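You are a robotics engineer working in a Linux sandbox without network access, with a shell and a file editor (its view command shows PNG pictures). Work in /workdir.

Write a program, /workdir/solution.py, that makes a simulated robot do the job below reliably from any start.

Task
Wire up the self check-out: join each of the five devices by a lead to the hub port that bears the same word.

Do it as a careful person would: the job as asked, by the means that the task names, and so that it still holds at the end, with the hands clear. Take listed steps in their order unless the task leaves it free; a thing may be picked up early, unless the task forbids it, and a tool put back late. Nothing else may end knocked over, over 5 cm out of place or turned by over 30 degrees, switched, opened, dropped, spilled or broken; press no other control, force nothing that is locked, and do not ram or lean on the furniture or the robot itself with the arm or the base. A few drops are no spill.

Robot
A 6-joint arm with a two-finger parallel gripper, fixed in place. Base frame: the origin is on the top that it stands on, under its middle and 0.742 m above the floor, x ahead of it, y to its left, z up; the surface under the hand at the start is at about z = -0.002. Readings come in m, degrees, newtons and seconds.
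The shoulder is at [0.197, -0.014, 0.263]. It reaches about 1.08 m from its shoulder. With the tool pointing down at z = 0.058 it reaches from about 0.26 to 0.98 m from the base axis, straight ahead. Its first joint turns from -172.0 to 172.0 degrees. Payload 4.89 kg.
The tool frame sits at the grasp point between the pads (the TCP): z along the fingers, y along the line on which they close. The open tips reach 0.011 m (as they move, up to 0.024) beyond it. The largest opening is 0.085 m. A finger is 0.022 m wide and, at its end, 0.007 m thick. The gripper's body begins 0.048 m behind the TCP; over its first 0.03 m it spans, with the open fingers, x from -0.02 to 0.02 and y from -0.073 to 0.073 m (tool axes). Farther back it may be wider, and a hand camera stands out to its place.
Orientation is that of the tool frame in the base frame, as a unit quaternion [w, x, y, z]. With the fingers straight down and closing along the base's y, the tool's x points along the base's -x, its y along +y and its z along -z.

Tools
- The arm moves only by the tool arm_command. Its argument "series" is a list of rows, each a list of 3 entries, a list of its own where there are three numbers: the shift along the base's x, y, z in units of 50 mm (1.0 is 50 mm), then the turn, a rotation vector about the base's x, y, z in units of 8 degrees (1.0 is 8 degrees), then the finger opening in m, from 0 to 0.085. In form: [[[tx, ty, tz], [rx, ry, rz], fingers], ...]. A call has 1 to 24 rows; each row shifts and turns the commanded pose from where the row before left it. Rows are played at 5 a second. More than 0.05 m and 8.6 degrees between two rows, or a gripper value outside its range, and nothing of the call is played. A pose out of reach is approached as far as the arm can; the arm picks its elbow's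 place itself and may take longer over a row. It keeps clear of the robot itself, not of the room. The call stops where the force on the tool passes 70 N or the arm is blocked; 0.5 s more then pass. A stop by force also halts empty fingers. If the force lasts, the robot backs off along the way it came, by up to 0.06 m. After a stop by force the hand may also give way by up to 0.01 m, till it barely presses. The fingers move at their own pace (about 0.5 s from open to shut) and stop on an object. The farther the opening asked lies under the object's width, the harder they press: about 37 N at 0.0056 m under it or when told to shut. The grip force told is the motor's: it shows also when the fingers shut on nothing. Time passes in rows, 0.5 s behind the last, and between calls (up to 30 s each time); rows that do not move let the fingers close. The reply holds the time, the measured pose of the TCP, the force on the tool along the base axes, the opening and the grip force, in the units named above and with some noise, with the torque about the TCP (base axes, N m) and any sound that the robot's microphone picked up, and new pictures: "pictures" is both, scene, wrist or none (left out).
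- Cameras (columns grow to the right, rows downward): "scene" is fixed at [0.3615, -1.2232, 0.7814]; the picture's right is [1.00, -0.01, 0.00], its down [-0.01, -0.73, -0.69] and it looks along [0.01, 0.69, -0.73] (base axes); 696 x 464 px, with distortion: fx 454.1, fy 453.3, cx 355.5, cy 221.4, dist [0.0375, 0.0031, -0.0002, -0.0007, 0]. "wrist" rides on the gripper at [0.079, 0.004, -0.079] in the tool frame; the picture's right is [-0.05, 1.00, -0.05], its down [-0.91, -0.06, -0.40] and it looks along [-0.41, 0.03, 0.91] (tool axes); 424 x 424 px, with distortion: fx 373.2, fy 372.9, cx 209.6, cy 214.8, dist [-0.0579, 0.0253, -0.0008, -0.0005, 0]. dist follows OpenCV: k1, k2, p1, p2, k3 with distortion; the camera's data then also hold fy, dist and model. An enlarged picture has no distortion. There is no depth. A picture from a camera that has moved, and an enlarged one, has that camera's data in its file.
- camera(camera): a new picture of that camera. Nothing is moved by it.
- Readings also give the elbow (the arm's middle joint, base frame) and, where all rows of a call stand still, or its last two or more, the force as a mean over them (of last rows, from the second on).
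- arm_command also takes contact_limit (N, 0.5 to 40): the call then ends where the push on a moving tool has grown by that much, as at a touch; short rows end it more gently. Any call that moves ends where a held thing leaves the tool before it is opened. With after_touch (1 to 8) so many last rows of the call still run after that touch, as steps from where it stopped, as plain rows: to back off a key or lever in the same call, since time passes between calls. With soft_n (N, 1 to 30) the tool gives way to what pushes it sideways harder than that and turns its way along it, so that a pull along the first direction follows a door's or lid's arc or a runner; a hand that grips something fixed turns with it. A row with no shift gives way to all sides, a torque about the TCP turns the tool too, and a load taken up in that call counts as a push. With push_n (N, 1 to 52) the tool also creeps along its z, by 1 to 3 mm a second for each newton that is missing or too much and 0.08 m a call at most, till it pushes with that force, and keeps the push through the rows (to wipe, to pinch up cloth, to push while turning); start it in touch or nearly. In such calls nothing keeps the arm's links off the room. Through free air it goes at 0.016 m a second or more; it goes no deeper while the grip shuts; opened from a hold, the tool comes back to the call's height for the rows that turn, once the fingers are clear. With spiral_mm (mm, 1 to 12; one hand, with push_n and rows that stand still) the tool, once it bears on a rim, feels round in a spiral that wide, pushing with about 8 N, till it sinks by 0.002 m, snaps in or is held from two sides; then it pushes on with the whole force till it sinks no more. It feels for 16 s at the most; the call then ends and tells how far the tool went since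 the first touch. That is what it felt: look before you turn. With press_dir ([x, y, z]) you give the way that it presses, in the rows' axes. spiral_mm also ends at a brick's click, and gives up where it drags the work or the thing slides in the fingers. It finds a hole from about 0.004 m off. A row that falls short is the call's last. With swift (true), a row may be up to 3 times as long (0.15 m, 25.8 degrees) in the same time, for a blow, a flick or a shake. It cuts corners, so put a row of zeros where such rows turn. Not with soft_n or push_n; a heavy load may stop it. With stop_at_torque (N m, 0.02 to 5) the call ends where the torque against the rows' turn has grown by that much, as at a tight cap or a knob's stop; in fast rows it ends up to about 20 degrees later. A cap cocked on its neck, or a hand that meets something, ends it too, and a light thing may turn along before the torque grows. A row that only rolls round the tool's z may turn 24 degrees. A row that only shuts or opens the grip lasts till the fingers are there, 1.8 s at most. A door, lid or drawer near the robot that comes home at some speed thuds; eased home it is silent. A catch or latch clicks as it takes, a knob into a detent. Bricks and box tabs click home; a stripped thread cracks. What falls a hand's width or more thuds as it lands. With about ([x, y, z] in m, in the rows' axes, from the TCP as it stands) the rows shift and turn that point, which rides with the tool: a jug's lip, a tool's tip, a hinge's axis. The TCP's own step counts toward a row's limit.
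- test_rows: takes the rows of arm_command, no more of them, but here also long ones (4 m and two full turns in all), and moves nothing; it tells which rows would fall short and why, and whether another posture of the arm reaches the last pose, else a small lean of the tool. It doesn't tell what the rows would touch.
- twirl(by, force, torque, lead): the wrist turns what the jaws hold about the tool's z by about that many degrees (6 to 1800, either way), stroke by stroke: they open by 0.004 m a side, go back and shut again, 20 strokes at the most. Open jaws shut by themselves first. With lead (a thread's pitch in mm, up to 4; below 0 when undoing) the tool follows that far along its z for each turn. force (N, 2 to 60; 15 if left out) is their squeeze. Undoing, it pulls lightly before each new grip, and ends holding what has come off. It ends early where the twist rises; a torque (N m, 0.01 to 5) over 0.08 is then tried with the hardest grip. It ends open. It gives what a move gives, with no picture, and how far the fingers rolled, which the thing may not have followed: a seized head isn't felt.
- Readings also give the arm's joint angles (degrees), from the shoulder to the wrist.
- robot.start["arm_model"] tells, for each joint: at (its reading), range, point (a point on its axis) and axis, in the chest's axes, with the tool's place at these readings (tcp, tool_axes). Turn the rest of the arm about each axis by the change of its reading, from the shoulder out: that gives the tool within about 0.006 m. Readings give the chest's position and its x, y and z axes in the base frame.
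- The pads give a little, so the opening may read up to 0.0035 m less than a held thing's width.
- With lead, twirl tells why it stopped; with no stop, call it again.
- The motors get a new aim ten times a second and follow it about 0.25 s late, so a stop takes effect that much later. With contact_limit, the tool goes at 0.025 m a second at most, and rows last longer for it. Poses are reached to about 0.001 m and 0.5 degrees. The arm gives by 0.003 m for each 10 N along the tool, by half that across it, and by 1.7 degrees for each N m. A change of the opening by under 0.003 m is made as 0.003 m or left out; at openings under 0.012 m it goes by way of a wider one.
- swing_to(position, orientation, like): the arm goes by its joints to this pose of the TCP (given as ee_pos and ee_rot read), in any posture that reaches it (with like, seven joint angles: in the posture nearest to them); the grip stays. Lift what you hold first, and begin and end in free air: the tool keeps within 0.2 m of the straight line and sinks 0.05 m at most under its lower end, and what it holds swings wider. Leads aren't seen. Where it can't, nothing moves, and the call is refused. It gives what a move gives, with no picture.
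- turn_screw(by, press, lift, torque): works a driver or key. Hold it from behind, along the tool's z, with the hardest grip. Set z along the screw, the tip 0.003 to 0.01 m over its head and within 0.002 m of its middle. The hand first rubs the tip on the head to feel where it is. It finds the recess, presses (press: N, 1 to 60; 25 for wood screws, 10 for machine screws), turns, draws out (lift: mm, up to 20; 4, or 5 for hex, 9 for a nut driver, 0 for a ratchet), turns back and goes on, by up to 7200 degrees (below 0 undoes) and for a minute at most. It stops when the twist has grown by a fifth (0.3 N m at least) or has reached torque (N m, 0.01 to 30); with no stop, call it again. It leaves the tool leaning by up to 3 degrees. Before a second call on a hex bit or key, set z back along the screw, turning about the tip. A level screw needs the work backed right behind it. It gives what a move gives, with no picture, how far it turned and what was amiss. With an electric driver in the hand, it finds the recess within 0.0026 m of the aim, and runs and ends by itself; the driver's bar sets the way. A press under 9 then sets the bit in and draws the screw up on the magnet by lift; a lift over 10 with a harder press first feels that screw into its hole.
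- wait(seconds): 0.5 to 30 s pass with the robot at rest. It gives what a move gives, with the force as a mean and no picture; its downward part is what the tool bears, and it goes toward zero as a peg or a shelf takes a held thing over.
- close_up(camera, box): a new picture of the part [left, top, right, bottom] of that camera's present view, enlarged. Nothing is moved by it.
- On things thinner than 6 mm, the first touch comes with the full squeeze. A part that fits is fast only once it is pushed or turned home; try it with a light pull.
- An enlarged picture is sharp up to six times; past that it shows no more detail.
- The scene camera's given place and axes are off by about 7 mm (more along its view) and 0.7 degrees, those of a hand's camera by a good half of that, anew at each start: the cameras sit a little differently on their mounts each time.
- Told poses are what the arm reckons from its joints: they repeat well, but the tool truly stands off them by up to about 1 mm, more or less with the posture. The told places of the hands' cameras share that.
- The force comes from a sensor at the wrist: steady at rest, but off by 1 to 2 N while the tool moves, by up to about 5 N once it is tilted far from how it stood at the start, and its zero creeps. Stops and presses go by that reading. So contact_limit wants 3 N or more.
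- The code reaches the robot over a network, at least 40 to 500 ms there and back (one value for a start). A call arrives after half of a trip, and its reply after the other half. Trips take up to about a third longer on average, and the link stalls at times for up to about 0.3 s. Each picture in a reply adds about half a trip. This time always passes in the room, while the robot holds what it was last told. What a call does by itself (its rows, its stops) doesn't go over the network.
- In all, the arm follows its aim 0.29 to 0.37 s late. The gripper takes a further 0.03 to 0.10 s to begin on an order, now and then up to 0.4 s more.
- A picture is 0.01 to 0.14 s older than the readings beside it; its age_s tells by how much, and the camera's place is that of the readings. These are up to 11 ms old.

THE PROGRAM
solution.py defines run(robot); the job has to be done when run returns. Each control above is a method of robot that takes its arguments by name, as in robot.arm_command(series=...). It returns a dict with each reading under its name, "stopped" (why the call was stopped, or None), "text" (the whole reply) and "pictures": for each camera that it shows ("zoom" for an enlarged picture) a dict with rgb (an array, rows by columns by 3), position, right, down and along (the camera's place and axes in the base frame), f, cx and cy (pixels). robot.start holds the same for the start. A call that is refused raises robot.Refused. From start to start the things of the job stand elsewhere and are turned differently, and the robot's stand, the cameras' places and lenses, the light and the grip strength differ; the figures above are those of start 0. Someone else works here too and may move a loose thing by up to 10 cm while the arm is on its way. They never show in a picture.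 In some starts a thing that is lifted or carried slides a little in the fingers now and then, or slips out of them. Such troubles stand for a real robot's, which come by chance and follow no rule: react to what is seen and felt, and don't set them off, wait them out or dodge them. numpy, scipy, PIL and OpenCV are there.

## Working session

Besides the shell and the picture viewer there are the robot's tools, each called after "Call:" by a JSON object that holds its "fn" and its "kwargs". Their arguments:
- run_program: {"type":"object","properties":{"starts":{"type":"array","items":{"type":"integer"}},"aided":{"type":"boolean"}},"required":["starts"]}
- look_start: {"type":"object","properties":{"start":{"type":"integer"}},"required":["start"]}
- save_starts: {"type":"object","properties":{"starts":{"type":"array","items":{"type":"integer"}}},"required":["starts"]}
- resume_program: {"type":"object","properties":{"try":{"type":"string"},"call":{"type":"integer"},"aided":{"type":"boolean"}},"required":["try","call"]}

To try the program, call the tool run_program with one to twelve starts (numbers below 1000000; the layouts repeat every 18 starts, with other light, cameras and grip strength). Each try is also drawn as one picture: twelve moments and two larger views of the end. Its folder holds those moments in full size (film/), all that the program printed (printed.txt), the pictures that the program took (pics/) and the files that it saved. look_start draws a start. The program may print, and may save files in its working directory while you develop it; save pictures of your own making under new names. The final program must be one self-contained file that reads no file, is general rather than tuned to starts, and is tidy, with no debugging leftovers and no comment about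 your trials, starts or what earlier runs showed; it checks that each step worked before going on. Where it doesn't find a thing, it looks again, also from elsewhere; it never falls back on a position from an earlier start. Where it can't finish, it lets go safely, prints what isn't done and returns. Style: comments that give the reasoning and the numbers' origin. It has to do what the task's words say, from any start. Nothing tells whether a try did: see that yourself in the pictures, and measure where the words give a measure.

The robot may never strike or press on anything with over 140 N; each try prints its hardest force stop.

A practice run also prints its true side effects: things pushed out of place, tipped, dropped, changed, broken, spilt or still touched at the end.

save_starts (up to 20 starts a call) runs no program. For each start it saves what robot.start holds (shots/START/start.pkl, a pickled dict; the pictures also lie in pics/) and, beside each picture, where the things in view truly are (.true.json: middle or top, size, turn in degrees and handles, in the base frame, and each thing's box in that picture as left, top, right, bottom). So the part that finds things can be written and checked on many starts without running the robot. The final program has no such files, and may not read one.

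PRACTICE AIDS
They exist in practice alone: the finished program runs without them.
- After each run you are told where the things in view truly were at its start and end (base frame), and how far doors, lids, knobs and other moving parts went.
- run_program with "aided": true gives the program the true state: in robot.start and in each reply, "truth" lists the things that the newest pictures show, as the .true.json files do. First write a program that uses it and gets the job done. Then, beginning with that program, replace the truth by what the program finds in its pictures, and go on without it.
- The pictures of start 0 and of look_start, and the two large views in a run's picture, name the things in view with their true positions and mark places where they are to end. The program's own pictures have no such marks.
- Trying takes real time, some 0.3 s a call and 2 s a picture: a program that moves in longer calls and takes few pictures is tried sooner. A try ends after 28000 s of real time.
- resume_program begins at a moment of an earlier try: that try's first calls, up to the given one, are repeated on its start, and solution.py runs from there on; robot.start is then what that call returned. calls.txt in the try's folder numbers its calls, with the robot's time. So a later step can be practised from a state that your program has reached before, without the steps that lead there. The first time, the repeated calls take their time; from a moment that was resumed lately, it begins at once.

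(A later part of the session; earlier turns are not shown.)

View /workdir/v/a.png

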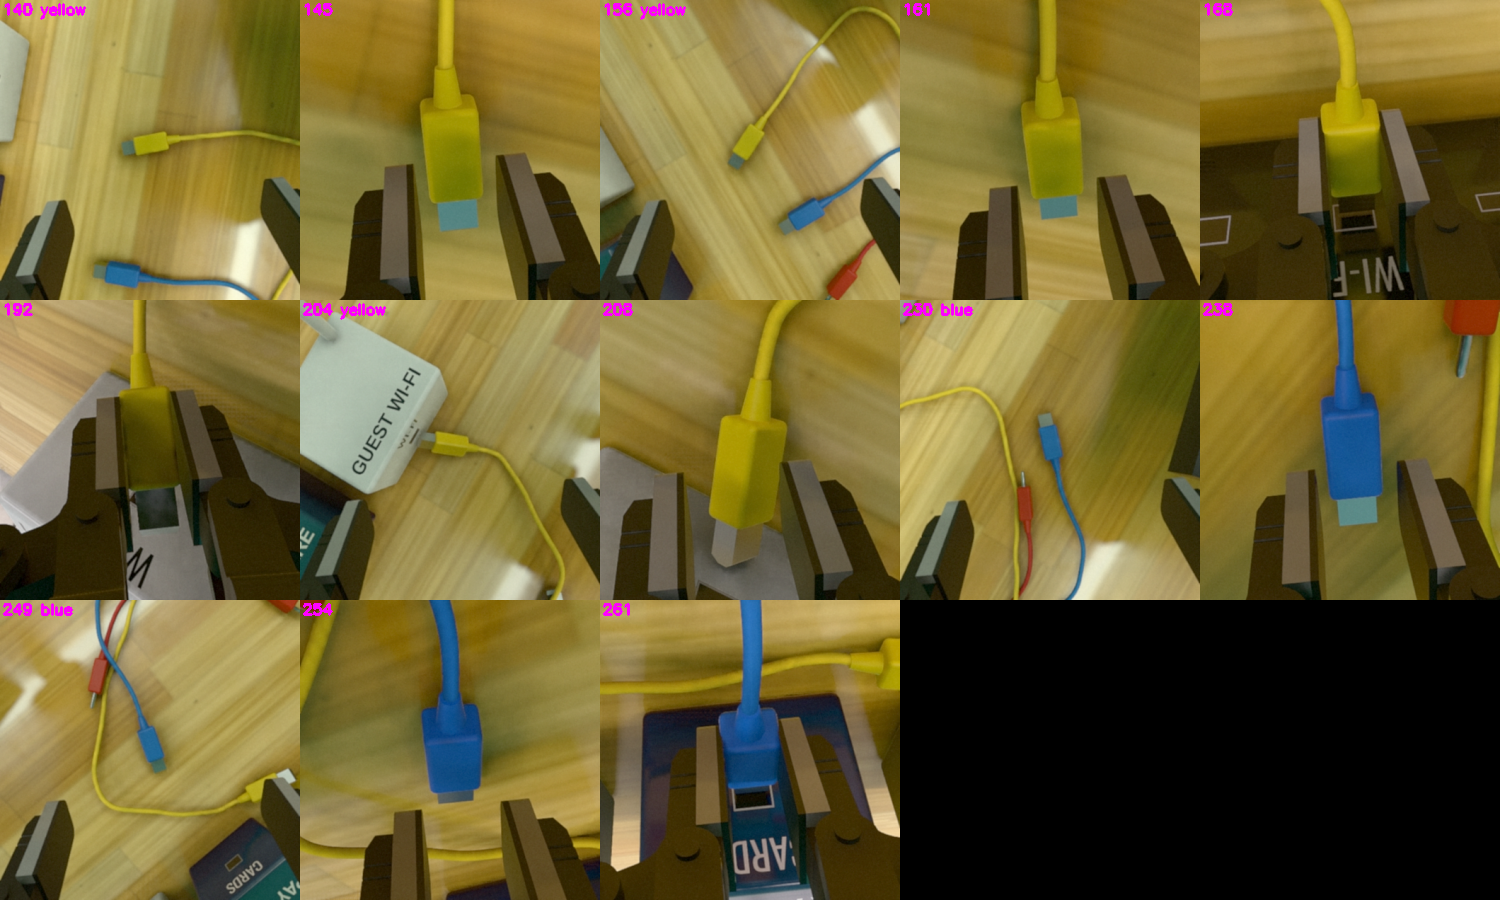

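```bash
cd /workdir && wc -l src/*.py && cat src/a_head.py src/b_arm.py
```

```text
  140 src/a_head.py
  340 src/b_arm.py
   88 src/c_hub.py
   88 src/d_cal.py
  169 src/e_ports.py
  266 src/f_plugs.py
  266 src/g_grasp.py
  208 src/h_handle.py
  230 src/i_main.py
 1795 total
"""Wire up the self check-out: join each of the five devices to the hub port that bears the same word.

1. Find the hub, and calibrate the hand camera and the table's height on the wood grain.
2. Measure the ten ports by crossing lines of sight, and pair them by their kind and the word over them.
3. Find the plugs by colour and outline. Take each where it lies, or first lay it down at a better place,
   and push it into its port by feel till it snaps home.
4. Look at every port. What is not home is pressed home, or is done again in the next round.

Lengths are in metres, angles in degrees and forces in newtons, unless told otherwise. The sizes of the hand, the hub,
the ports and the plugs are nominal ones, from the robot's description or measured in pictures. All places are
found anew with the cameras.
"""
import copy
import functools
import itertools
from collections import namedtuple

import cv2
import numpy as np
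from scipy import ndimage, optimize, spatial
from scipy.spatial.transform import Rotation

UP = np.array([0.0, 0.0, 1.0])
MM = 0.001


# ---------------------------------------------------------------- geometry

def unit(v):
    v = np.asarray(v, float)
    return v / np.linalg.norm(v, axis=-1, keepdims=True)


def turn(axis, degrees):
    """Rotation matrix of so many degrees about an axis."""
    return Rotation.from_rotvec(unit(axis) * np.radians(degrees)).as_matrix()


def from_rotvec(v):
    return Rotation.from_rotvec(v).as_matrix()


def to_rotvec(rot):
    return Rotation.from_matrix(rot).as_rotvec()


def angle_between(a, b):
    return np.degrees(np.arccos(np.clip(unit(a) @ unit(b), -1, 1)))


class Pose:
    """A frame: its origin p and its axes, the columns of R."""

    def __init__(self, p=(0, 0, 0), rot=np.eye(3)):
        self.p, self.R = np.array(p, float), np.array(rot, float)

    def __matmul__(self, other):
        return Pose(self.p + self.R @ other.p, self.R @ other.R)

    def inverse(self):
        return Pose(-self.R.T @ self.p, self.R.T)

    def out(self, points):
        """Points given in this frame, told in its parent frame."""
        return np.asarray(points, float) @ self.R.T + self.p

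    def into(self, points):
        """Points given in the parent frame, told in this one."""
        return (np.asarray(points, float) - self.p) @ self.R

    def shifted(self, by):
        return Pose(self.p + by, self.R)


def level_pose(p, heading):
    """A frame with z up whose x points along the heading (degrees)."""
    return Pose(p, turn(UP, heading))


def heading_of(direction):
    return np.degrees(np.arctan2(direction[1], direction[0]))


def pose_of(reply):
    w, x, y, z = reply["ee_rot"]
    return Pose(reply["ee_pos"], Rotation.from_quat([x, y, z, w]).as_matrix())


def grid(frame, first, second, axes=(0, 1)):
    """Base-frame points of a grid laid along two axes of a frame."""
    return (frame.p + np.asarray(first)[:, None, None] * frame.R[:, axes[0]]
            + np.asarray(second)[None, :, None] * frame.R[:, axes[1]])


class View:
    """A picture with the camera that took it."""

    def __init__(self, picture, correction=Pose()):
        self.rgb = picture["rgb"].astype(np.float32)
        self.focal = np.array([picture["f"], picture.get("fy", picture["f"])])
        self.centre = np.array([picture["cx"], picture["cy"]])
        self.dist = np.array(picture.get("dist", np.zeros(5)), float)
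        axes = np.column_stack([picture[k] for k in ("right", "down", "along")])
        self.told = Pose(picture["position"], Rotation.from_matrix(axes).as_matrix())
        self.pose = self.told @ correction
        self.fingers = np.zeros(self.rgb.shape[:2], np.uint8)

    def project(self, points):
        """Pixels (column, row) of points; far outside for those not in front of the lens."""
        local = self.pose.into(points)
        depth = np.maximum(local[..., 2], 1e-6)
        x, y = local[..., 0] / depth, local[..., 1] / depth
        k1, k2, p1, p2, k3 = self.dist
        r2 = np.minimum(x * x + y * y, 1.2)     # the lens model holds inside the picture only
        gain = 1 + r2 * (k1 + r2 * (k2 + r2 * k3))
        x, y = np.clip(x, -9, 9), np.clip(y, -9, 9)
        bent = np.stack([x * gain + 2 * p1 * x * y + p2 * (r2 + 2 * x * x),
                         y * gain + 2 * p2 * x * y + p1 * (r2 + 2 * y * y)], -1)
        return bent * self.focal + self.centre

    def local_rays(self, pixels):
        """Unit directions of pixels in the camera's own frame."""
        flat = (np.reshape(pixels, (-1, 1, 2)) - self.centre) / self.focal
        flat = cv2.undistortPoints(flat, np.eye(3), self.dist)[:, 0]
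        return unit(np.column_stack([flat, np.ones(len(flat))]))

    def shows(self, points, margin=0):
        pixels = self.project(points)
        size = np.array(self.rgb.shape[1::-1])
        return np.all((pixels >= margin) & (pixels <= size - 1 - margin), -1)

    def sees(self, points):
        """Which of a 2-D array of points are in the picture and not where the fingers are."""
        return self.shows(points, 3) & (self.sample(points, self.fingers) == 0)

    def sample(self, points, image=None):
        """The picture (or an image made from it) at a 2-D array of points."""
        return cv2.remap(self.rgb if image is None else image,
                         self.project(points).astype(np.float32), None,
                         cv2.INTER_LINEAR, borderMode=cv2.BORDER_REPLICATE)


# ---------------------------------------------------------------- the arm

OPEN = 0.085
TIP = 0.024             # how far the nearly shut fingers reach beyond the TCP
LEAD_ROOM = 0.04        # the empty hand travels at least this far over the table, clear of the leads
PAD_HALF = 0.011        # half a finger's width
PLATE = ((-0.14, -0.215, -1), (0.153, 0.14, 0.105))      # corners of the block that the robot stands on
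DOWN = np.diag([-1.0, 1.0, -1.0])       # the tool in a level frame: fingers down, closing along y, the camera behind


class Trouble(Exception):
    """A step did not work."""


class OutOfReach(Trouble):
    """The arm cannot get to a pose. It has touched nothing."""


def box_distance(points, low, high):
    """Distance of points from an axis-parallel box, below zero inside it."""
    beyond = np.maximum(np.asarray(low) - points, points - np.asarray(high))
    return np.linalg.norm(np.maximum(beyond, 0), axis=-1) + np.minimum(beyond.max(-1), 0)


def device_boxes(right, left):
    """Boxes that hold any of the devices: one for the housing, one for aerials or paper farther back."""
    return [((0, right, -1), (0.2, left, 0.1)), ((0.045, right + 0.015, -1), (0.2, left - 0.015, 0.17))]


def hand_outline(opening):
    """Balls (x, y, z, radius in the tool frame) at the hand's corners. The pads may come 4 mm nearer than the rest."""
    gap = opening / 2
    corners = [(PAD_HALF, gap + 0.007, TIP, -0.004), (0.014, gap + 0.028, -0.018, 0), (0.02, gap + 0.01, -0.035, 0),
               (0.008, 0.068, -0.065, 0.005)]
    balls = [(a * x, b * y, z, r) for x, y, z, r in corners for a in (-1, 1) for b in (-1, 1)]
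    balls += [(-0.054, y, z, 0) for y in (-0.018, 0.018) for z in (-0.083, -0.122)]
    return np.array(balls + [(0.086, 0, -0.097, 0.025), (0, 0, -0.125, 0.04), (0, 0, -0.18, 0.042)])


class Kinematics:
    """Closed-form joint angles of the arm, elbow up, and its clearance.

    The wrist has two postures: it sets the hand off from the forearm's end outward (1) or inward (-1).
    """

    def __init__(self, start):
        model = start["arm_model"]
        point = np.array(model["point"]) + start["chest position"]
        across = np.array(model["axis"][1])
        self.pivot = point[0]
        self.upper_side, self.fore_side, self.wrist_side = (point[[1, 3, 5]] - point[0]) @ across
        self.upper = np.linalg.norm(np.cross(point[3] - point[1], across))
        self.fore = np.linalg.norm(point[4] - point[3])
        self.wrist, self.hand = np.abs(np.array(model["axis"][5:]) @ np.subtract(model["tcp"], model["point"][5]))
        self.ranges = np.delete(np.array(model["range"]), 2, 0)
        self.posture = 1
        self.table = 0.0
        self.row = None         # frame at the foot of the housings' fronts: x into them, y along them to the left
        self.housings = device_boxes(-0.55, 0.55)

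    def in_posture(self, posture):
        other = copy.copy(self)
        other.posture = posture
        return other

    def solve(self, p, rot):
        """For n tool poses: the joint angles, the degrees left to the nearest limit, the links as balls."""
        z = rot[:, :, 2]
        centre = p - self.hand * z - self.pivot
        radius = np.hypot(centre[:, 0], centre[:, 1])
        swing = np.arctan2(centre[:, 1], centre[:, 0]) - np.arcsin(np.minimum(self.wrist_side / radius, 1))
        ahead = np.stack([np.cos(swing), np.sin(swing), 0 * swing], -1)
        across = np.cross(UP, ahead)
        sideways = np.sum(z * across, -1)
        outward = unit(np.cross(z, across))
        axis = self.posture * outward
        end = centre - self.wrist * axis
        out, high = np.sum(end * ahead, -1), end[:, 2]
        cosine = (out ** 2 + high ** 2 - self.upper ** 2 - self.fore ** 2) / (2 * self.upper * self.fore)
        bend = np.arccos(np.clip(cosine, -1, 1))
        lift = np.arctan2(out, high) - np.arctan2(self.fore * np.sin(bend), self.upper + self.fore * np.cos(bend))
        nod = lift + bend + np.arctan2(outward[:, 2], np.sum(outward * ahead, -1)) - np.pi * (self.posture < 0)
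        roll = np.arctan2(np.sum(rot[:, :, 1] * axis, -1), -np.sum(rot[:, :, 0] * axis, -1))
        joints = np.degrees(np.stack([swing, lift, bend, nod, self.posture * np.arccos(sideways), roll], -1))
        spare = np.minimum(joints - self.ranges[:, 0], self.ranges[:, 1] - joints).min(-1)
        # Near its three singular postures the arm follows badly: those count as limits too.
        spare = np.min([spare, joints[:, 2] - 12, 70 - np.abs(np.abs(joints[:, 4]) - 90),
                        (radius - self.wrist_side - 0.03) * 500], 0)

        elbow = self.upper * (np.sin(lift)[:, None] * ahead + np.cos(lift)[:, None] * UP)
        forearm_end = end + (self.fore_side - self.wrist_side) * across
        forearm_start = elbow + self.fore_side * across
        upper_arm = [self.upper_side * across + k * elbow for k in np.linspace(0, 1, 7)]
        forearm = [forearm_start + k * (forearm_end - forearm_start) for k in np.linspace(0, 1, 7)]
        return joints, spare, np.stack(upper_arm + forearm + [end, centre], 1) + self.pivot

    def forward(self, joints):
        """Tool places and axes for n sets of joint angles."""
        swing, lift, bend, nod, tilt, roll = np.radians(joints).T[..., None]
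        ahead = np.hstack([np.cos(swing), np.sin(swing), 0 * swing])
        across = np.cross(UP, ahead)

        def leaning(angle):
            return np.sin(angle) * ahead + np.cos(angle) * UP
        axis = leaning(lift + bend - nod + np.pi / 2)
        z = np.sin(tilt) * np.cross(across, axis) + np.cos(tilt) * across
        x = -np.cos(roll) * axis - np.sin(roll) * np.cross(z, axis)
        p = (self.pivot + self.wrist_side * across + self.upper * leaning(lift) + self.fore * leaning(lift + bend)
             + self.wrist * axis + self.hand * z)
        return p, np.stack([x, np.cross(z, x), z], -1)

    def joint_way(self, start, goal):
        """Tool poses while all joints turn evenly, each within a row's 0.05 m and 8.6 degrees of the last."""
        count = 1
        while True:
            p, rot = self.forward(np.linspace(start, goal, count + 1))
            spins = np.linalg.norm(to_rotvec(rot[1:] @ rot[:-1].swapaxes(1, 2)), axis=1)
            longest = max(np.linalg.norm(np.diff(p, axis=0), axis=1).max() / 0.048, np.degrees(spins.max()) / 8.3,
                          np.abs(goal - start).max() / count / 12)
            if longest <= 1:
                return [Pose(*pair) for pair in zip(p[1:], rot[1:])]
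            count = int(count * longest) + 1

    def check(self, poses, opening, working=False):
        """For each pose: the joint angles, the spare degrees, and the spare room (below zero is too near).

        A travelling hand keeps 20 mm from the room and stays over the leads. A working one may come within 4 mm.
        """
        p, rot = np.array([pose.p for pose in poses]), np.array([pose.R for pose in poses])
        joints, spare, links = self.solve(p, rot)
        outline = hand_outline(opening)
        hand = p[:, None] + np.einsum("nij,kj->nki", rot, outline[:, :3])
        balls = np.concatenate([hand, links[:, 7:]], 1)

        room = [balls[..., 2] - self.table - (0 if working else LEAD_ROOM)]
        if self.row is not None:
            local = self.row.into(balls)
            room += [box_distance(local, *box) for box in self.housings] + [0.27 - local[..., 0]]     # and the wall
        room = np.min(room, 0) - np.concatenate([outline[:, 3], [0.065] * 9]) - (0.004 if working else 0.02)

        # The robot's own parts, as large as test_rows shows that it takes them, and 8 mm more.
        stand = np.min([box_distance(balls, *PLATE),
                        np.linalg.norm(balls[..., :2] - (-0.1, -0.146), axis=-1) - 0.035,       # the post on the plate
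                        box_distance(balls, self.pivot - 0.2 * UP, self.pivot) - 0.07], 0)      # the arm's foot
        stand -= np.concatenate([outline[:, 3], [0.077] * 7, [0.06] * 2])
        limbs = np.linalg.norm(hand[:, :, None] - links[:, None, :14], axis=-1)
        limbs -= outline[:, 3, None] + np.repeat([0.085, 0.043], 7)
        return joints, spare, np.min([room.min(1), stand.min(1) - 0.008, limbs.min((1, 2)) - 0.008], 0)

    def workable(self, poses, opening=0.024):
        """Can the arm work through these poses, without its wrist flipping round between two of them?"""
        joints, spare, room = self.check(poses, opening, working=True)
        return spare.min() > 2 and room.min() > 0 and np.abs(np.diff(joints, axis=0)).max(initial=0) < 60

    def clear_of(self, pose, opening):
        """The nearest pose to a working one from which the hand may travel."""
        shifts = sorted(itertools.product((0, -0.02, -0.04), (0, -0.03, 0.03), (0, 0.02, 0.04, 0.07, 0.1, 0.14)),
                        key=np.linalg.norm)
        poses = [pose.shifted(self.row.R @ by) for by in shifts]
        _, spare, room = self.check(poses, opening)
        return poses[np.argmax(np.minimum(room, 0) + np.minimum(spare - 2, 0))]


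def straight(start, goal, step=0.04, degrees=7.5):
    """Poses along the straight way, without the start."""
    spin = to_rotvec(goal.R @ start.R.T)
    count = int(max(np.linalg.norm(goal.p - start.p) / step, np.degrees(np.linalg.norm(spin)) / degrees)) + 1
    parts = np.arange(1, count + 1)[:, None] / count
    return [Pose(p, rot @ start.R) for p, rot in zip(start.p + parts * (goal.p - start.p), from_rotvec(parts * spin))]


def through(poses, **pace):
    """Poses along straight ways from the first pose through the others."""
    return [pose for a, b in zip(poses, poses[1:]) for pose in straight(a, b, **pace)]


class Arm:
    """Moves the robot and takes its pictures."""

    def __init__(self, robot):
        self.robot = robot
        self.kin = Kinematics(robot.start)
        self.snaps = 0
        self.note(robot.start)
        self.opening = min(self.width, OPEN)
        self.correction = Pose()
        self.lens = View(robot.camera(camera="wrist")["pictures"]["wrist"])
        self.told_mount = self.pose.inverse() @ self.lens.told

    def note(self, reply):
        self.pose = pose_of(reply)
        self.force = np.array(reply["ft_force"])
        self.width = reply["grip_width"]
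        self.snaps += "snap" in reply.get("text", "").partition("heard:")[2]
        self.joints = np.delete(np.array(reply["joint angles"]), 2)     # the third of the seven told is fixed
        self.kin.posture = np.sign(self.joints[4])
        return reply

    def call(self, control, **arguments):
        try:
            return control(**arguments)
        except self.robot.Refused as refusal:
            raise Trouble(f"the robot refuses a call: {refusal}") from refusal

    @property
    def mount(self):
        return self.told_mount @ self.correction

    def play(self, poses, opening=None, **options):
        """Run through the poses, a row for each; ends early where the robot stops."""
        self.opening = self.opening if opening is None else opening
        rows = [[((b.p - a.p) / 0.05).tolist(), (np.degrees(to_rotvec(b.R @ a.R.T)) / 8).tolist(), float(self.opening)]
                for a, b in zip([self.pose] + poses, poses)]
        for first in range(0, len(rows), 24):
            reply = self.note(self.call(self.robot.arm_command, series=rows[first:first + 24], **options))
            if reply["stopped"]:
                break
        return reply

    def line(self, goal, step=0.04, **options):
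        return self.play(straight(self.pose, goal, step), **options)

    def shift(self, by, step=0.04, **options):
        return self.line(self.pose.shifted(by), step, **options)

    def grip(self, opening):
        return self.play([self.pose], opening)

    def resting_force(self):
        self.play([self.pose] * 2)
        return self.force

    def settle_at(self, goal):
        """Take out the millimetre by which a long move misses."""
        for _ in range(2):
            if (np.linalg.norm(goal.p - self.pose.p) > 0.25 * MM
                    or np.degrees(np.linalg.norm(to_rotvec(goal.R @ self.pose.R.T))) > 0.25):
                self.line(goal)

    def way_to(self, goal, opening):
        """A clear way for the empty hand, by the joints: direct, else with the shoulder and elbow raised."""
        (here, there), _, at_ends = self.kin.check([self.pose, goal], opening)
        for shoulder, elbow in ((0, 0), (4, 0), (4, 8), (12, 0), (0, 20), (12, 15), (-10, 35), (25, 10), (10, 40)):
            raised = np.array([0, -shoulder, -elbow, -shoulder - elbow, 0, 0])
            for stops in ([here, (here + there) / 2 + raised, there], [here, here + raised, there + raised, there]):
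                way = [pose for pair in zip(stops, stops[1:]) for pose in self.kin.joint_way(*pair)]
                if self.kin.check(way, opening)[2].min() > np.clip(at_ends.min(), -0.004, 0.003) - 0.003:
                    return way
        raise OutOfReach("no clear way")

    def go_to(self, goal, opening):
        """Travel with the empty hand. Out of tight places and into them it goes straight and slowly."""
        wider = max(opening, self.opening)
        start, end = self.kin.clear_of(self.pose, wider), self.kin.clear_of(goal, opening)
        if np.any(start.p != self.pose.p):
            self.line(start, 0.02)
        way = self.way_to(end, opening) + [end]         # the row that stands still lets the arm come to rest
        if np.any(end.p != goal.p):
            way += straight(end, goal, 0.015) + [goal]
        if self.play(way, opening)["stopped"]:
            raise Trouble("the arm met something on its way")
        if np.linalg.norm(self.pose.p - goal.p) > 0.006:
            raise OutOfReach("the arm fell short")

    def set_posture(self, posture):
        """Turn the wrist over if need be, high over the table before the hub, at a pose that both postures reach."""
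        if posture != self.kin.posture:
            swing = self.kin.check([self.kin.row @ Pose([-0.1, 0, 0.25], DOWN)], 0)[0][0, 0]
            pose = Pose(*(part[0] for part in self.kin.forward([[swing, 20, 105, 150, 90, -90]])))
            self.go_to(pose, self.opening)
            joints = self.kin.in_posture(posture).check([pose], 0)[0][0]
            self.note(self.call(self.robot.swing_to, position=pose.p.tolist(), like=np.insert(joints, 2, 0).tolist(),
                                orientation=np.roll(Rotation.from_matrix(pose.R).as_quat(), 1).tolist()))
            if posture != self.kin.posture:
                raise Trouble("the wrist did not turn over")

    def aim_camera(self, target, choices, rolls=range(0, 360, 20)):
        """Aim the hand camera at a point, if it can be done. The choices are (its offset from the point, cost)."""
        poses, costs = [], []
        hand = self.mount.inverse()
        spins = [Pose(rot=turn(UP, roll)) @ hand for roll in rolls]
        for offset, cost in choices:
            along = -unit(offset)
            right = unit(np.cross(self.kin.row.R[:, 0] + 0.5 * UP, along))
            camera = Pose(target + offset, np.column_stack([right, np.cross(along, right), along]))
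            poses += [camera @ spin for spin in spins]
            costs += [cost] * len(spins)
        joints, spare, clearance = self.kin.check(poses, OPEN)
        travel = np.abs(joints - self.joints)
        costs = np.array(costs) + (travel.max(1) + travel.mean(1)) / 200
        downward = np.array([pose.R[2, 2] < -0.3 for pose in poses])
        usable = np.flatnonzero((spare > 4) & (clearance > 0) & downward)
        for index in usable[np.argsort(costs[usable])][:8]:
            try:
                self.go_to(poses[index], OPEN)
                return True
            except OutOfReach:
                continue
        return False

    def scene_picture(self):
        return View(self.robot.camera(camera="scene")["pictures"]["scene"])

    def hand_view(self, picture):
        """A picture of the hand camera, with the fingers marked in it."""
        view = View(picture, self.correction)
        tip = np.interp(self.width, (0.02, 0.05, OPEN), (TIP, 0.021, 0.011))
        for side in (-1, 1):
            corners = [(x, side * (self.width / 2 + y), z) for x in (-PAD_HALF, PAD_HALF)
                       for y, z in ((0, tip), (0.007, tip), (0.013, tip - 0.006), (0, -0.03), (0.03, -0.02))]
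            cv2.fillConvexPoly(view.fingers, cv2.convexHull(view.project(self.pose.out(corners)).astype(np.int32)), 255)
        view.fingers = ndimage.maximum_filter(view.fingers, 2 * int(view.focal[0] / 200) + 1)       # 0.6 mm more
        return view

    def picture(self):
        return self.hand_view(self.robot.camera(camera="wrist")["pictures"]["wrist"])

    def close_up(self, target, width):
        """An enlarged picture of about so many metres round a point."""
        self.lens.pose = self.pose @ self.mount
        size = self.lens.rgb.shape[0]
        half = int(np.clip(self.lens.focal[0] * width / 2 / self.lens.pose.into(target)[2], size / 12, size / 2))
        u, v = np.clip(self.lens.project(target), half, size - half).astype(int).tolist()
        reply = self.call(self.robot.close_up, camera="wrist", box=[u - half, v - half, u + half, v + half])
        return self.hand_view(reply["pictures"]["zoom"])


def stations(frame, distance, elevation, bearing=0):
    """Camera places round the wanted one; bearing 0 looks along the frame's x. Costs grow with the deviation."""
    def offset(rise, side):
        return frame.R @ turn(UP, side) @ [-np.cos(np.radians(rise)), 0, np.sin(np.radians(rise))]
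    wanted = offset(elevation, bearing)
    found = []
    for rise, side, stretch in itertools.product((-30, -20, -10, 0, 10, 20), (0, -15, 15, -30, 30, -60, 60, -90, 90),
                                                 (1, 0.8, 1.25, 1.6)):
        direction = offset(elevation + rise, bearing + side)
        found.append((direction * distance * stretch, angle_between(direction, wanted) / 15 + 2 * abs(stretch - 1)))
    return found
```

```bash
cd /workdir && cat src/g_grasp.py
```

```text
# ---------------------------------------------------------------- choosing a grip

HOVER = 0.052           # the hand comes down on a plug from so high, and lifts it as far: over the plugs in the ports
SKIM = 0.009            # a plug that lies under another is first drawn out at this height, over the cords on the table
MOST_TRIES = 6          # at one plug, before the others get their turn
CORD_OPENING = 0.016    # leaves 5 mm on each side of a cord
STAND_OFF = 0.012       # a carried plug's nose keeps so far from the housings


def side_grip(lead, lean, back=0, roll=0, skew=0):
    """The tool's frame in that of a lying plug. The hand leans back, rolls aside and is turned by so many degrees.

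    The pads end 1 mm over the plug's underside and 4.5 mm behind its shoulder, which has to meet the housing,
    or so many mm farther back.
    """
    rot = turn(UP, skew) @ turn((1, 0, 0), roll) @ turn((0, 1, 0), -lean) @ DOWN
    low = PAD_HALF * abs(rot[2, 0]) + (lead.width / 2 + 0.009) * abs(rot[2, 1])
    tip = [-(4.5 + back) * MM - PAD_HALF * abs(rot[0, 0]), 0, 1 * MM - lead.height / 2 + low]
    return Pose(tip - TIP * rot[:, 2], rot)


def corner_grip(lead, lean, back, side):
    """The same for a plug that stands out of a port, taken across two opposite edges.

    With a side of 1 or -1 the fingers close along its diagonal. That is best, for then their squeeze does not twist it.
    """
    rot = turn((1, 0, 0), side * np.degrees(np.arctan2(lead.height, lead.width))) @ turn((0, 1, 0), -lean) @ DOWN
    return Pose([-(18 + back) * MM, 0, 0] - 0.013 * rot[:, 2], rot)


def finger_points(opening):
    """Points all over the two fingers, in the tool frame. They are 7 mm thick at the tip, then 13 mm and more."""
    section = [(0, 24), (3.5, 24), (7, 24), (7, 21), (10, 18), (13, 18), (13, 12), (13, 5), (15, -3), (20, -10),
               (28, -18), (0, 18), (0, 12), (0, 5), (0, -3), (0, -10)]
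    return np.array([(x, side * (opening / 2 + y * MM), z * MM)
                     for x in np.linspace(-PAD_HALF, PAD_HALF, 7) for side in (-1, 1) for y, z in section])


def distance_from_plug(points, lead, plug, cord=0):
    """How near some points come to a plug, with so much of its cord straight behind it."""
    local = plug.into(points)
    nose, tail = np.array(PORT_SIZES[lead.kind]) / 2, lead.body + lead.relief + cord
    return np.min([box_distance(local, lead.middle - lead.half, lead.middle + lead.half),
                   box_distance(local, (0, *-nose), (lead.nose, *nose)),
                   box_distance(local, (-tail, 0, 0), (-lead.body, 0, 0)) - lead.radii.mean()])


def fits_port(kin, lead, port, grip):
    """Can the arm bring a plug in this grip into the port with this frame, with 2 mm to spare on each side?"""
    return kin.workable([port @ Pose([x, y, 0]) @ grip for x in (-lead.nose - STAND_OFF, 0) for y in (-2 * MM, 2 * MM)])


def carrying_way(row, lead, plug, goal, grip, sidestep=(0, 0)):
    """Tool poses that take a plug up, away from the housings, and across to over a goal."""
    def raised(frame, most_x):
        x, _, z = row.into(frame.p)
        return frame.shifted(row.R @ [min(0, most_x - x), 0, HOVER + lead.height / 2 - z])
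    limit, frames = -lead.nose - STAND_OFF, [plug]
    if any(sidestep):
        frames += [plug.shifted(SKIM * UP), plug.shifted(row.R @ [*sidestep, SKIM])]
    frames += [raised(frames[-1], 0), raised(frames[-1], limit), raised(goal, limit)]
    return through([frame @ grip for frame in frames], step=0.02, degrees=5)


# Grips as (lean, back, roll, skew), the best first. A lean of 25 degrees keeps the hand well off the housings.
SQUARE_GRIPS = sorted(itertools.product(range(0, 50, 5), (0, 3, 6, 10)), key=lambda g: abs(g[0] - 25) / 20 + g[1] / 8)
CORNER_GRIPS = sorted(itertools.product(range(0, 50, 5), (0, 3, 7), (-1, 1, -0.8, 0.8)),
                      key=lambda g: abs(g[0] - 20) / 20 + g[1] / 8 - 20 * abs(g[2]))
# Good enough to lay a plug down elsewhere. From 26 mm back the pads pinch the strain relief, which takes more skew.
ROUGH_GRIPS = sorted(((lean, back, roll, skew + flip) for lean, back, roll, skew, flip in itertools.product(
    range(-40, 45, 5), (-6, 0, 12, 26), (0, -8, 8, -15, 15), (0, -15, 15, -40, 40), (0, 180))
    if (roll == 0 if back == 26 else abs(skew) < 20)),
    key=lambda g: abs(g[0]) / 50 + abs(g[1]) / 20 + abs(g[2]) / 9 + abs((g[3] + 90) % 180 - 90) / 25 + (g[3] > 90))

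SIDESTEPS = sorted(itertools.product((0, -0.03, -0.06, -0.09), (0, -0.012, 0.012, -0.03, 0.03)), key=np.linalg.norm)

Plan = namedtuple("Plan", "end posture grip opening sidestep resting_place")


class End:
    """One end of a lead: its port, where its plug was last seen lying, and how the arm can get it in.

    A port too near for the outward wrist is served with the inward one. Where the arm reaches a port only with
    the hand rolled aside, the plug is first stood in the lead's port on the hub, to be taken anew from there.
    """

    def __init__(self, kin, lead, port, hub_port):
        self.lead, self.port, self.first_port = lead, port, port
        self.name = f"the {lead.name} lead at {'the hub' if port is hub_port else 'its device'}"
        self.plug, self.seated, self.regrip = None, False, None
        self.tries, self.looks, self.failed_grips = 0, 0, []
        for self.posture in (1, -1):
            self.grips = self.fitting_grips(kin.in_posture(self.posture))
            if self.grips:
                return
        self.posture, self.first_port = 1, hub_port
        for grip in (corner_grip(lead, *choice) for choice in CORNER_GRIPS):
            if fits_port(kin, lead, port, grip) and fits_port(kin, lead, hub_port, grip):
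                self.regrip, self.grips = grip, self.fitting_grips(kin)
                return

    def fitting_grips(self, kin):
        grips = (side_grip(self.lead, *choice) for choice in SQUARE_GRIPS)
        return [grip for grip in grips if fits_port(kin, self.lead, self.first_port, grip)]

    def untried_first(self, grips):
        """The grips in their order, but those last that put the hand about where it was when a try failed."""
        return sorted(grips, key=lambda grip: sum(np.linalg.norm(grip.out(-0.05 * UP) - failed.out(-0.05 * UP)) < 0.012
                                                  for failed in self.failed_grips))

    def would_cover(self, plug, reach=0.06):
        """Would this end, once in its port, hang over a lying plug? It is stiff for 0.06 m; then the cord sags."""
        x, y, _ = self.port.into(plug.out([(0, 0, 0), (-0.03, 0, 0)])).T
        return np.any((x > -reach) & (np.abs(y) < 0.03))


class Planner:
    """Chooses the end to go on with, and how to take its plug."""

    def __init__(self, kin, ends):
        self.kin, self.ends = kin, ends
        self.cord_maps = []

    def note_cords(self, view):
        """Mark the cords in a picture: they differ from the median around them twice as much as wood grain does."""
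        rgb = cv2.GaussianBlur(view.rgb, (0, 0), 1)
        around = cv2.medianBlur(rgb.astype(np.uint8), 25).astype(np.float32)
        self.cord_maps.append((view, (np.linalg.norm(shades(rgb) - shades(around), axis=-1) > 0.25).astype(np.float32)))

    def cords_at(self, place):
        """What part of the table round a plug's place is taken by cords. One cord across it makes about 0.12."""
        patch = grid(place, np.arange(-0.045, 0.02, 2 * MM), np.arange(-0.018, 0.019, 2 * MM))
        parts = [view.sample(patch, cords).mean() for view, cords in self.cord_maps if view.sees(patch).all()]
        return max(parts, default=0.06)

    def room_around(self, end, points):
        """How far points keep from the other plugs, be they lying or in their ports."""
        others = [other for other in self.ends if other is not end and (other.seated or other.plug)]
        return min((distance_from_plug(points, other.lead, other.plug or other.port) for other in others), default=1)

    def opening_for(self, kin, end, plug, grip):
        """An opening with which the hand can come down on a plug, if there is one.

        The narrowest leaves no room for a cord between finger and plug. After a failure a wider one has its turn.
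        """
        way = [(plug @ grip).shifted(z * UP) for z in (0, 0.005, HOVER / 2, HOVER)]
        if kin.workable(way, end.lead.width):
            for more in (9, 6, 3.5, 13) if len(end.failed_grips) % 2 else (3.5, 6, 9, 13):
                opening = end.lead.width + more * MM
                fingers = np.vstack([pose.out(finger_points(opening)) for pose in way])
                if (distance_from_plug(fingers, end.lead, plug) > 1.5 * MM and self.room_around(end, fingers) > 0
                        and kin.workable(way, opening)):
                    return opening
        return None

    def sidestep_for(self, end, plug, grip):
        """How far back and aside a taken plug has to go, to rise past the plugs in the ports and their stiff cords."""
        lead, row = end.lead, self.kin.row
        above = [other for other in self.ends if other.seated and np.linalg.norm(other.port.p - plug.p) < 0.14]
        held = grid(plug, np.linspace(-lead.body - lead.relief, lead.nose, 9), np.linspace(-1, 1, 3) * lead.width / 2)
        fingers = (plug @ grip).out(finger_points(lead.width))
        for step in SIDESTEPS:
            out = row.R @ [*step, SKIM]
            drawn = fingers + np.linspace(SKIM * UP, out, 12)[:, None]
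            rising = [points.reshape(-1, 3) + np.linspace(out, out + (HOVER - SKIM) * UP, 9)[:, None]
                      for points in (held, fingers)]
            if all(distance_from_plug(points, other.lead, other.port, cord) > spare for other in above
                   for points, cord, spare in ((rising[0], 0.035, 2 * MM), (rising[1], 0, 0), (drawn, 0, 0))):
                return step
        return -0.06, 0

    def straight_in(self, end, plug):
        """The plan that brings a plug from where it lies into its port, if there is one."""
        kin = self.kin.in_posture(end.posture)
        for grip in end.untried_first(end.grips):
            opening = self.opening_for(kin, end, plug, grip)
            if opening:
                step = self.sidestep_for(end, plug, grip)
                if kin.workable(carrying_way(kin.row, end.lead, plug, end.first_port, grip, step)):
                    return Plan(end, end.posture, grip, opening, step, None)
        return None

    def resting_places(self, end, springback):
        """Free places from which a plug can be brought straight in, bare and near ones first.

        Its cord stays lying from about 0.13 m behind it, and turns it back by some part once it is let go.
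        """
        row, lead, plug = self.kin.row, end.lead, end.plug
        places = [row @ level_pose([x, row.into(plug.p)[1] + y, lead.height / 2], heading) for x, y, heading in
                  itertools.product((-0.04, -0.07, -0.1, -0.13), np.arange(-0.24, 0.25, 0.02), (0, -25, 25))]

        def swing(place):
            return springback * np.radians(heading_of(-place.into(plug.out([-0.13, 0, 0]))))
        places.sort(key=lambda place: np.linalg.norm(place.p - plug.p) + np.linalg.norm(place.p - end.port.p) / 2
                    + abs(swing(place)) / 20 + self.cords_at(place))
        for place in places:
            if (np.linalg.norm(place.p - plug.p) > 0.02
                    and self.room_around(end, place.out(np.outer(np.linspace(-0.05, 0.01, 7), (1, 0, 0)))) > 0.028
                    and not any(other.would_cover(place) for other in self.ends if other is not end)
                    and all(self.straight_in(end, moved_plug(lead, place, [-0.004, y, 0, 0, 0, swing(place) + twist]))
                            for y, twist in itertools.product((-0.008, 0.008), (-0.15, 0.15)))):
                yield place

    def laying_aside(self, end):
        """The plan that lays an awkward plug down at a better place, if there is one."""
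        grips = end.untried_first(side_grip(end.lead, *choice) for choice in ROUGH_GRIPS)
        for springback in (0.7, 0):
            places = list(itertools.islice(self.resting_places(end, springback), 25))
            for posture, grip in itertools.product((1, -1), grips) if places else ():
                kin = self.kin.in_posture(posture)
                opening = self.opening_for(kin, end, end.plug, grip)
                if opening:
                    step = self.sidestep_for(end, end.plug, grip)
                    for place in places:
                        way = carrying_way(kin.row, end.lead, end.plug, place, grip, step)
                        if kin.workable(way + [place @ grip], opening):
                            return Plan(end, posture, grip, opening, step, place)
        return None

    def cord_pull(self, end, cord):
        """A posture and tool poses that pinch a cord and draw it the way it lies, till the plug is past the pinch."""
        for near, lean, skew, posture in itertools.product(range(2, len(cord) - 3), (0, 20, -20), (0, 180), (1, -1)):
            rot = turn(UP, skew) @ turn((0, 1, 0), -lean) @ DOWN
            pinch = cord[near] @ Pose((PAD_HALF * abs(rot[2, 0]) - end.lead.radii[1]) * UP - TIP * rot[:, 2], rot)
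            way = [pinch] + [pinch.shifted(frame.p - cord[near].p + SKIM * UP) for frame in cord[near:2 * near + 5]]
            fingers = np.vstack([pose.out(finger_points(CORD_OPENING)) for pose in way])
            if (self.room_around(end, fingers) > 0
                    and self.kin.in_posture(posture).workable([pinch.shifted(HOVER * UP)] + way[1:], CORD_OPENING)):
                return posture, way
        return None

    def at_hand(self, patient):
        """The ends whose turn it may be. Those that go by way of the hub need that port and its neighbours empty."""
        needed = [end.first_port.p for end in self.ends if end.regrip and not end.seated and patient]
        return [end for end in self.ends if end.plug and end.grips and end.tries < MOST_TRIES
                and not any(np.linalg.norm(end.port.p - port) < 0.06 for port in needed)
                and not any(other.seated and other.port is end.first_port for other in self.ends)]

    def choose(self, patient, favourite=None):
        """The next plan: the one of least cost, where a failed try costs 1.

        No plug goes in over one that still lies there, nor its cord, if that can be helped. Ends that go by way of
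        the hub come first, then plugs near the robot's plate, which a tug on their cord could turn out of reach.
        """
        lying, options = self.at_hand(patient), []
        for end in lying:
            plan = self.straight_in(end, end.plug)
            urgency = (end is favourite) / 2 + 8 * bool(end.regrip) + 4 * (box_distance(end.plug.p, *PLATE) < 0.12)
            cost = len(end.failed_grips) - urgency
            others = [other for other in lying if other is not end]
            beneath, under_cord, by_cord = ([other for other in others if end.would_cover(other.plug, reach)]
                                            for reach in (0.06, 0.11, 0.17))
            if plan:
                crowded = self.room_around(end, (end.plug @ plan.grip).out(finger_points(plan.opening))) < 4 * MM
                hindrance = 20 * bool(beneath) + 2.5 * bool(under_cord) + 1.5 * bool(by_cord)
                options.append((cost + (crowded or any(plan.sidestep)) + hindrance, plan))
                options += [(cost + 5 + other.tries, other) for other in beneath]
            else:
                options.append((cost + 3, end))
        for _, option in sorted(options, key=lambda pair: pair[0]):
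            plan = option if isinstance(option, Plan) else self.laying_aside(option)
            if plan:
                return plan
        return None
```

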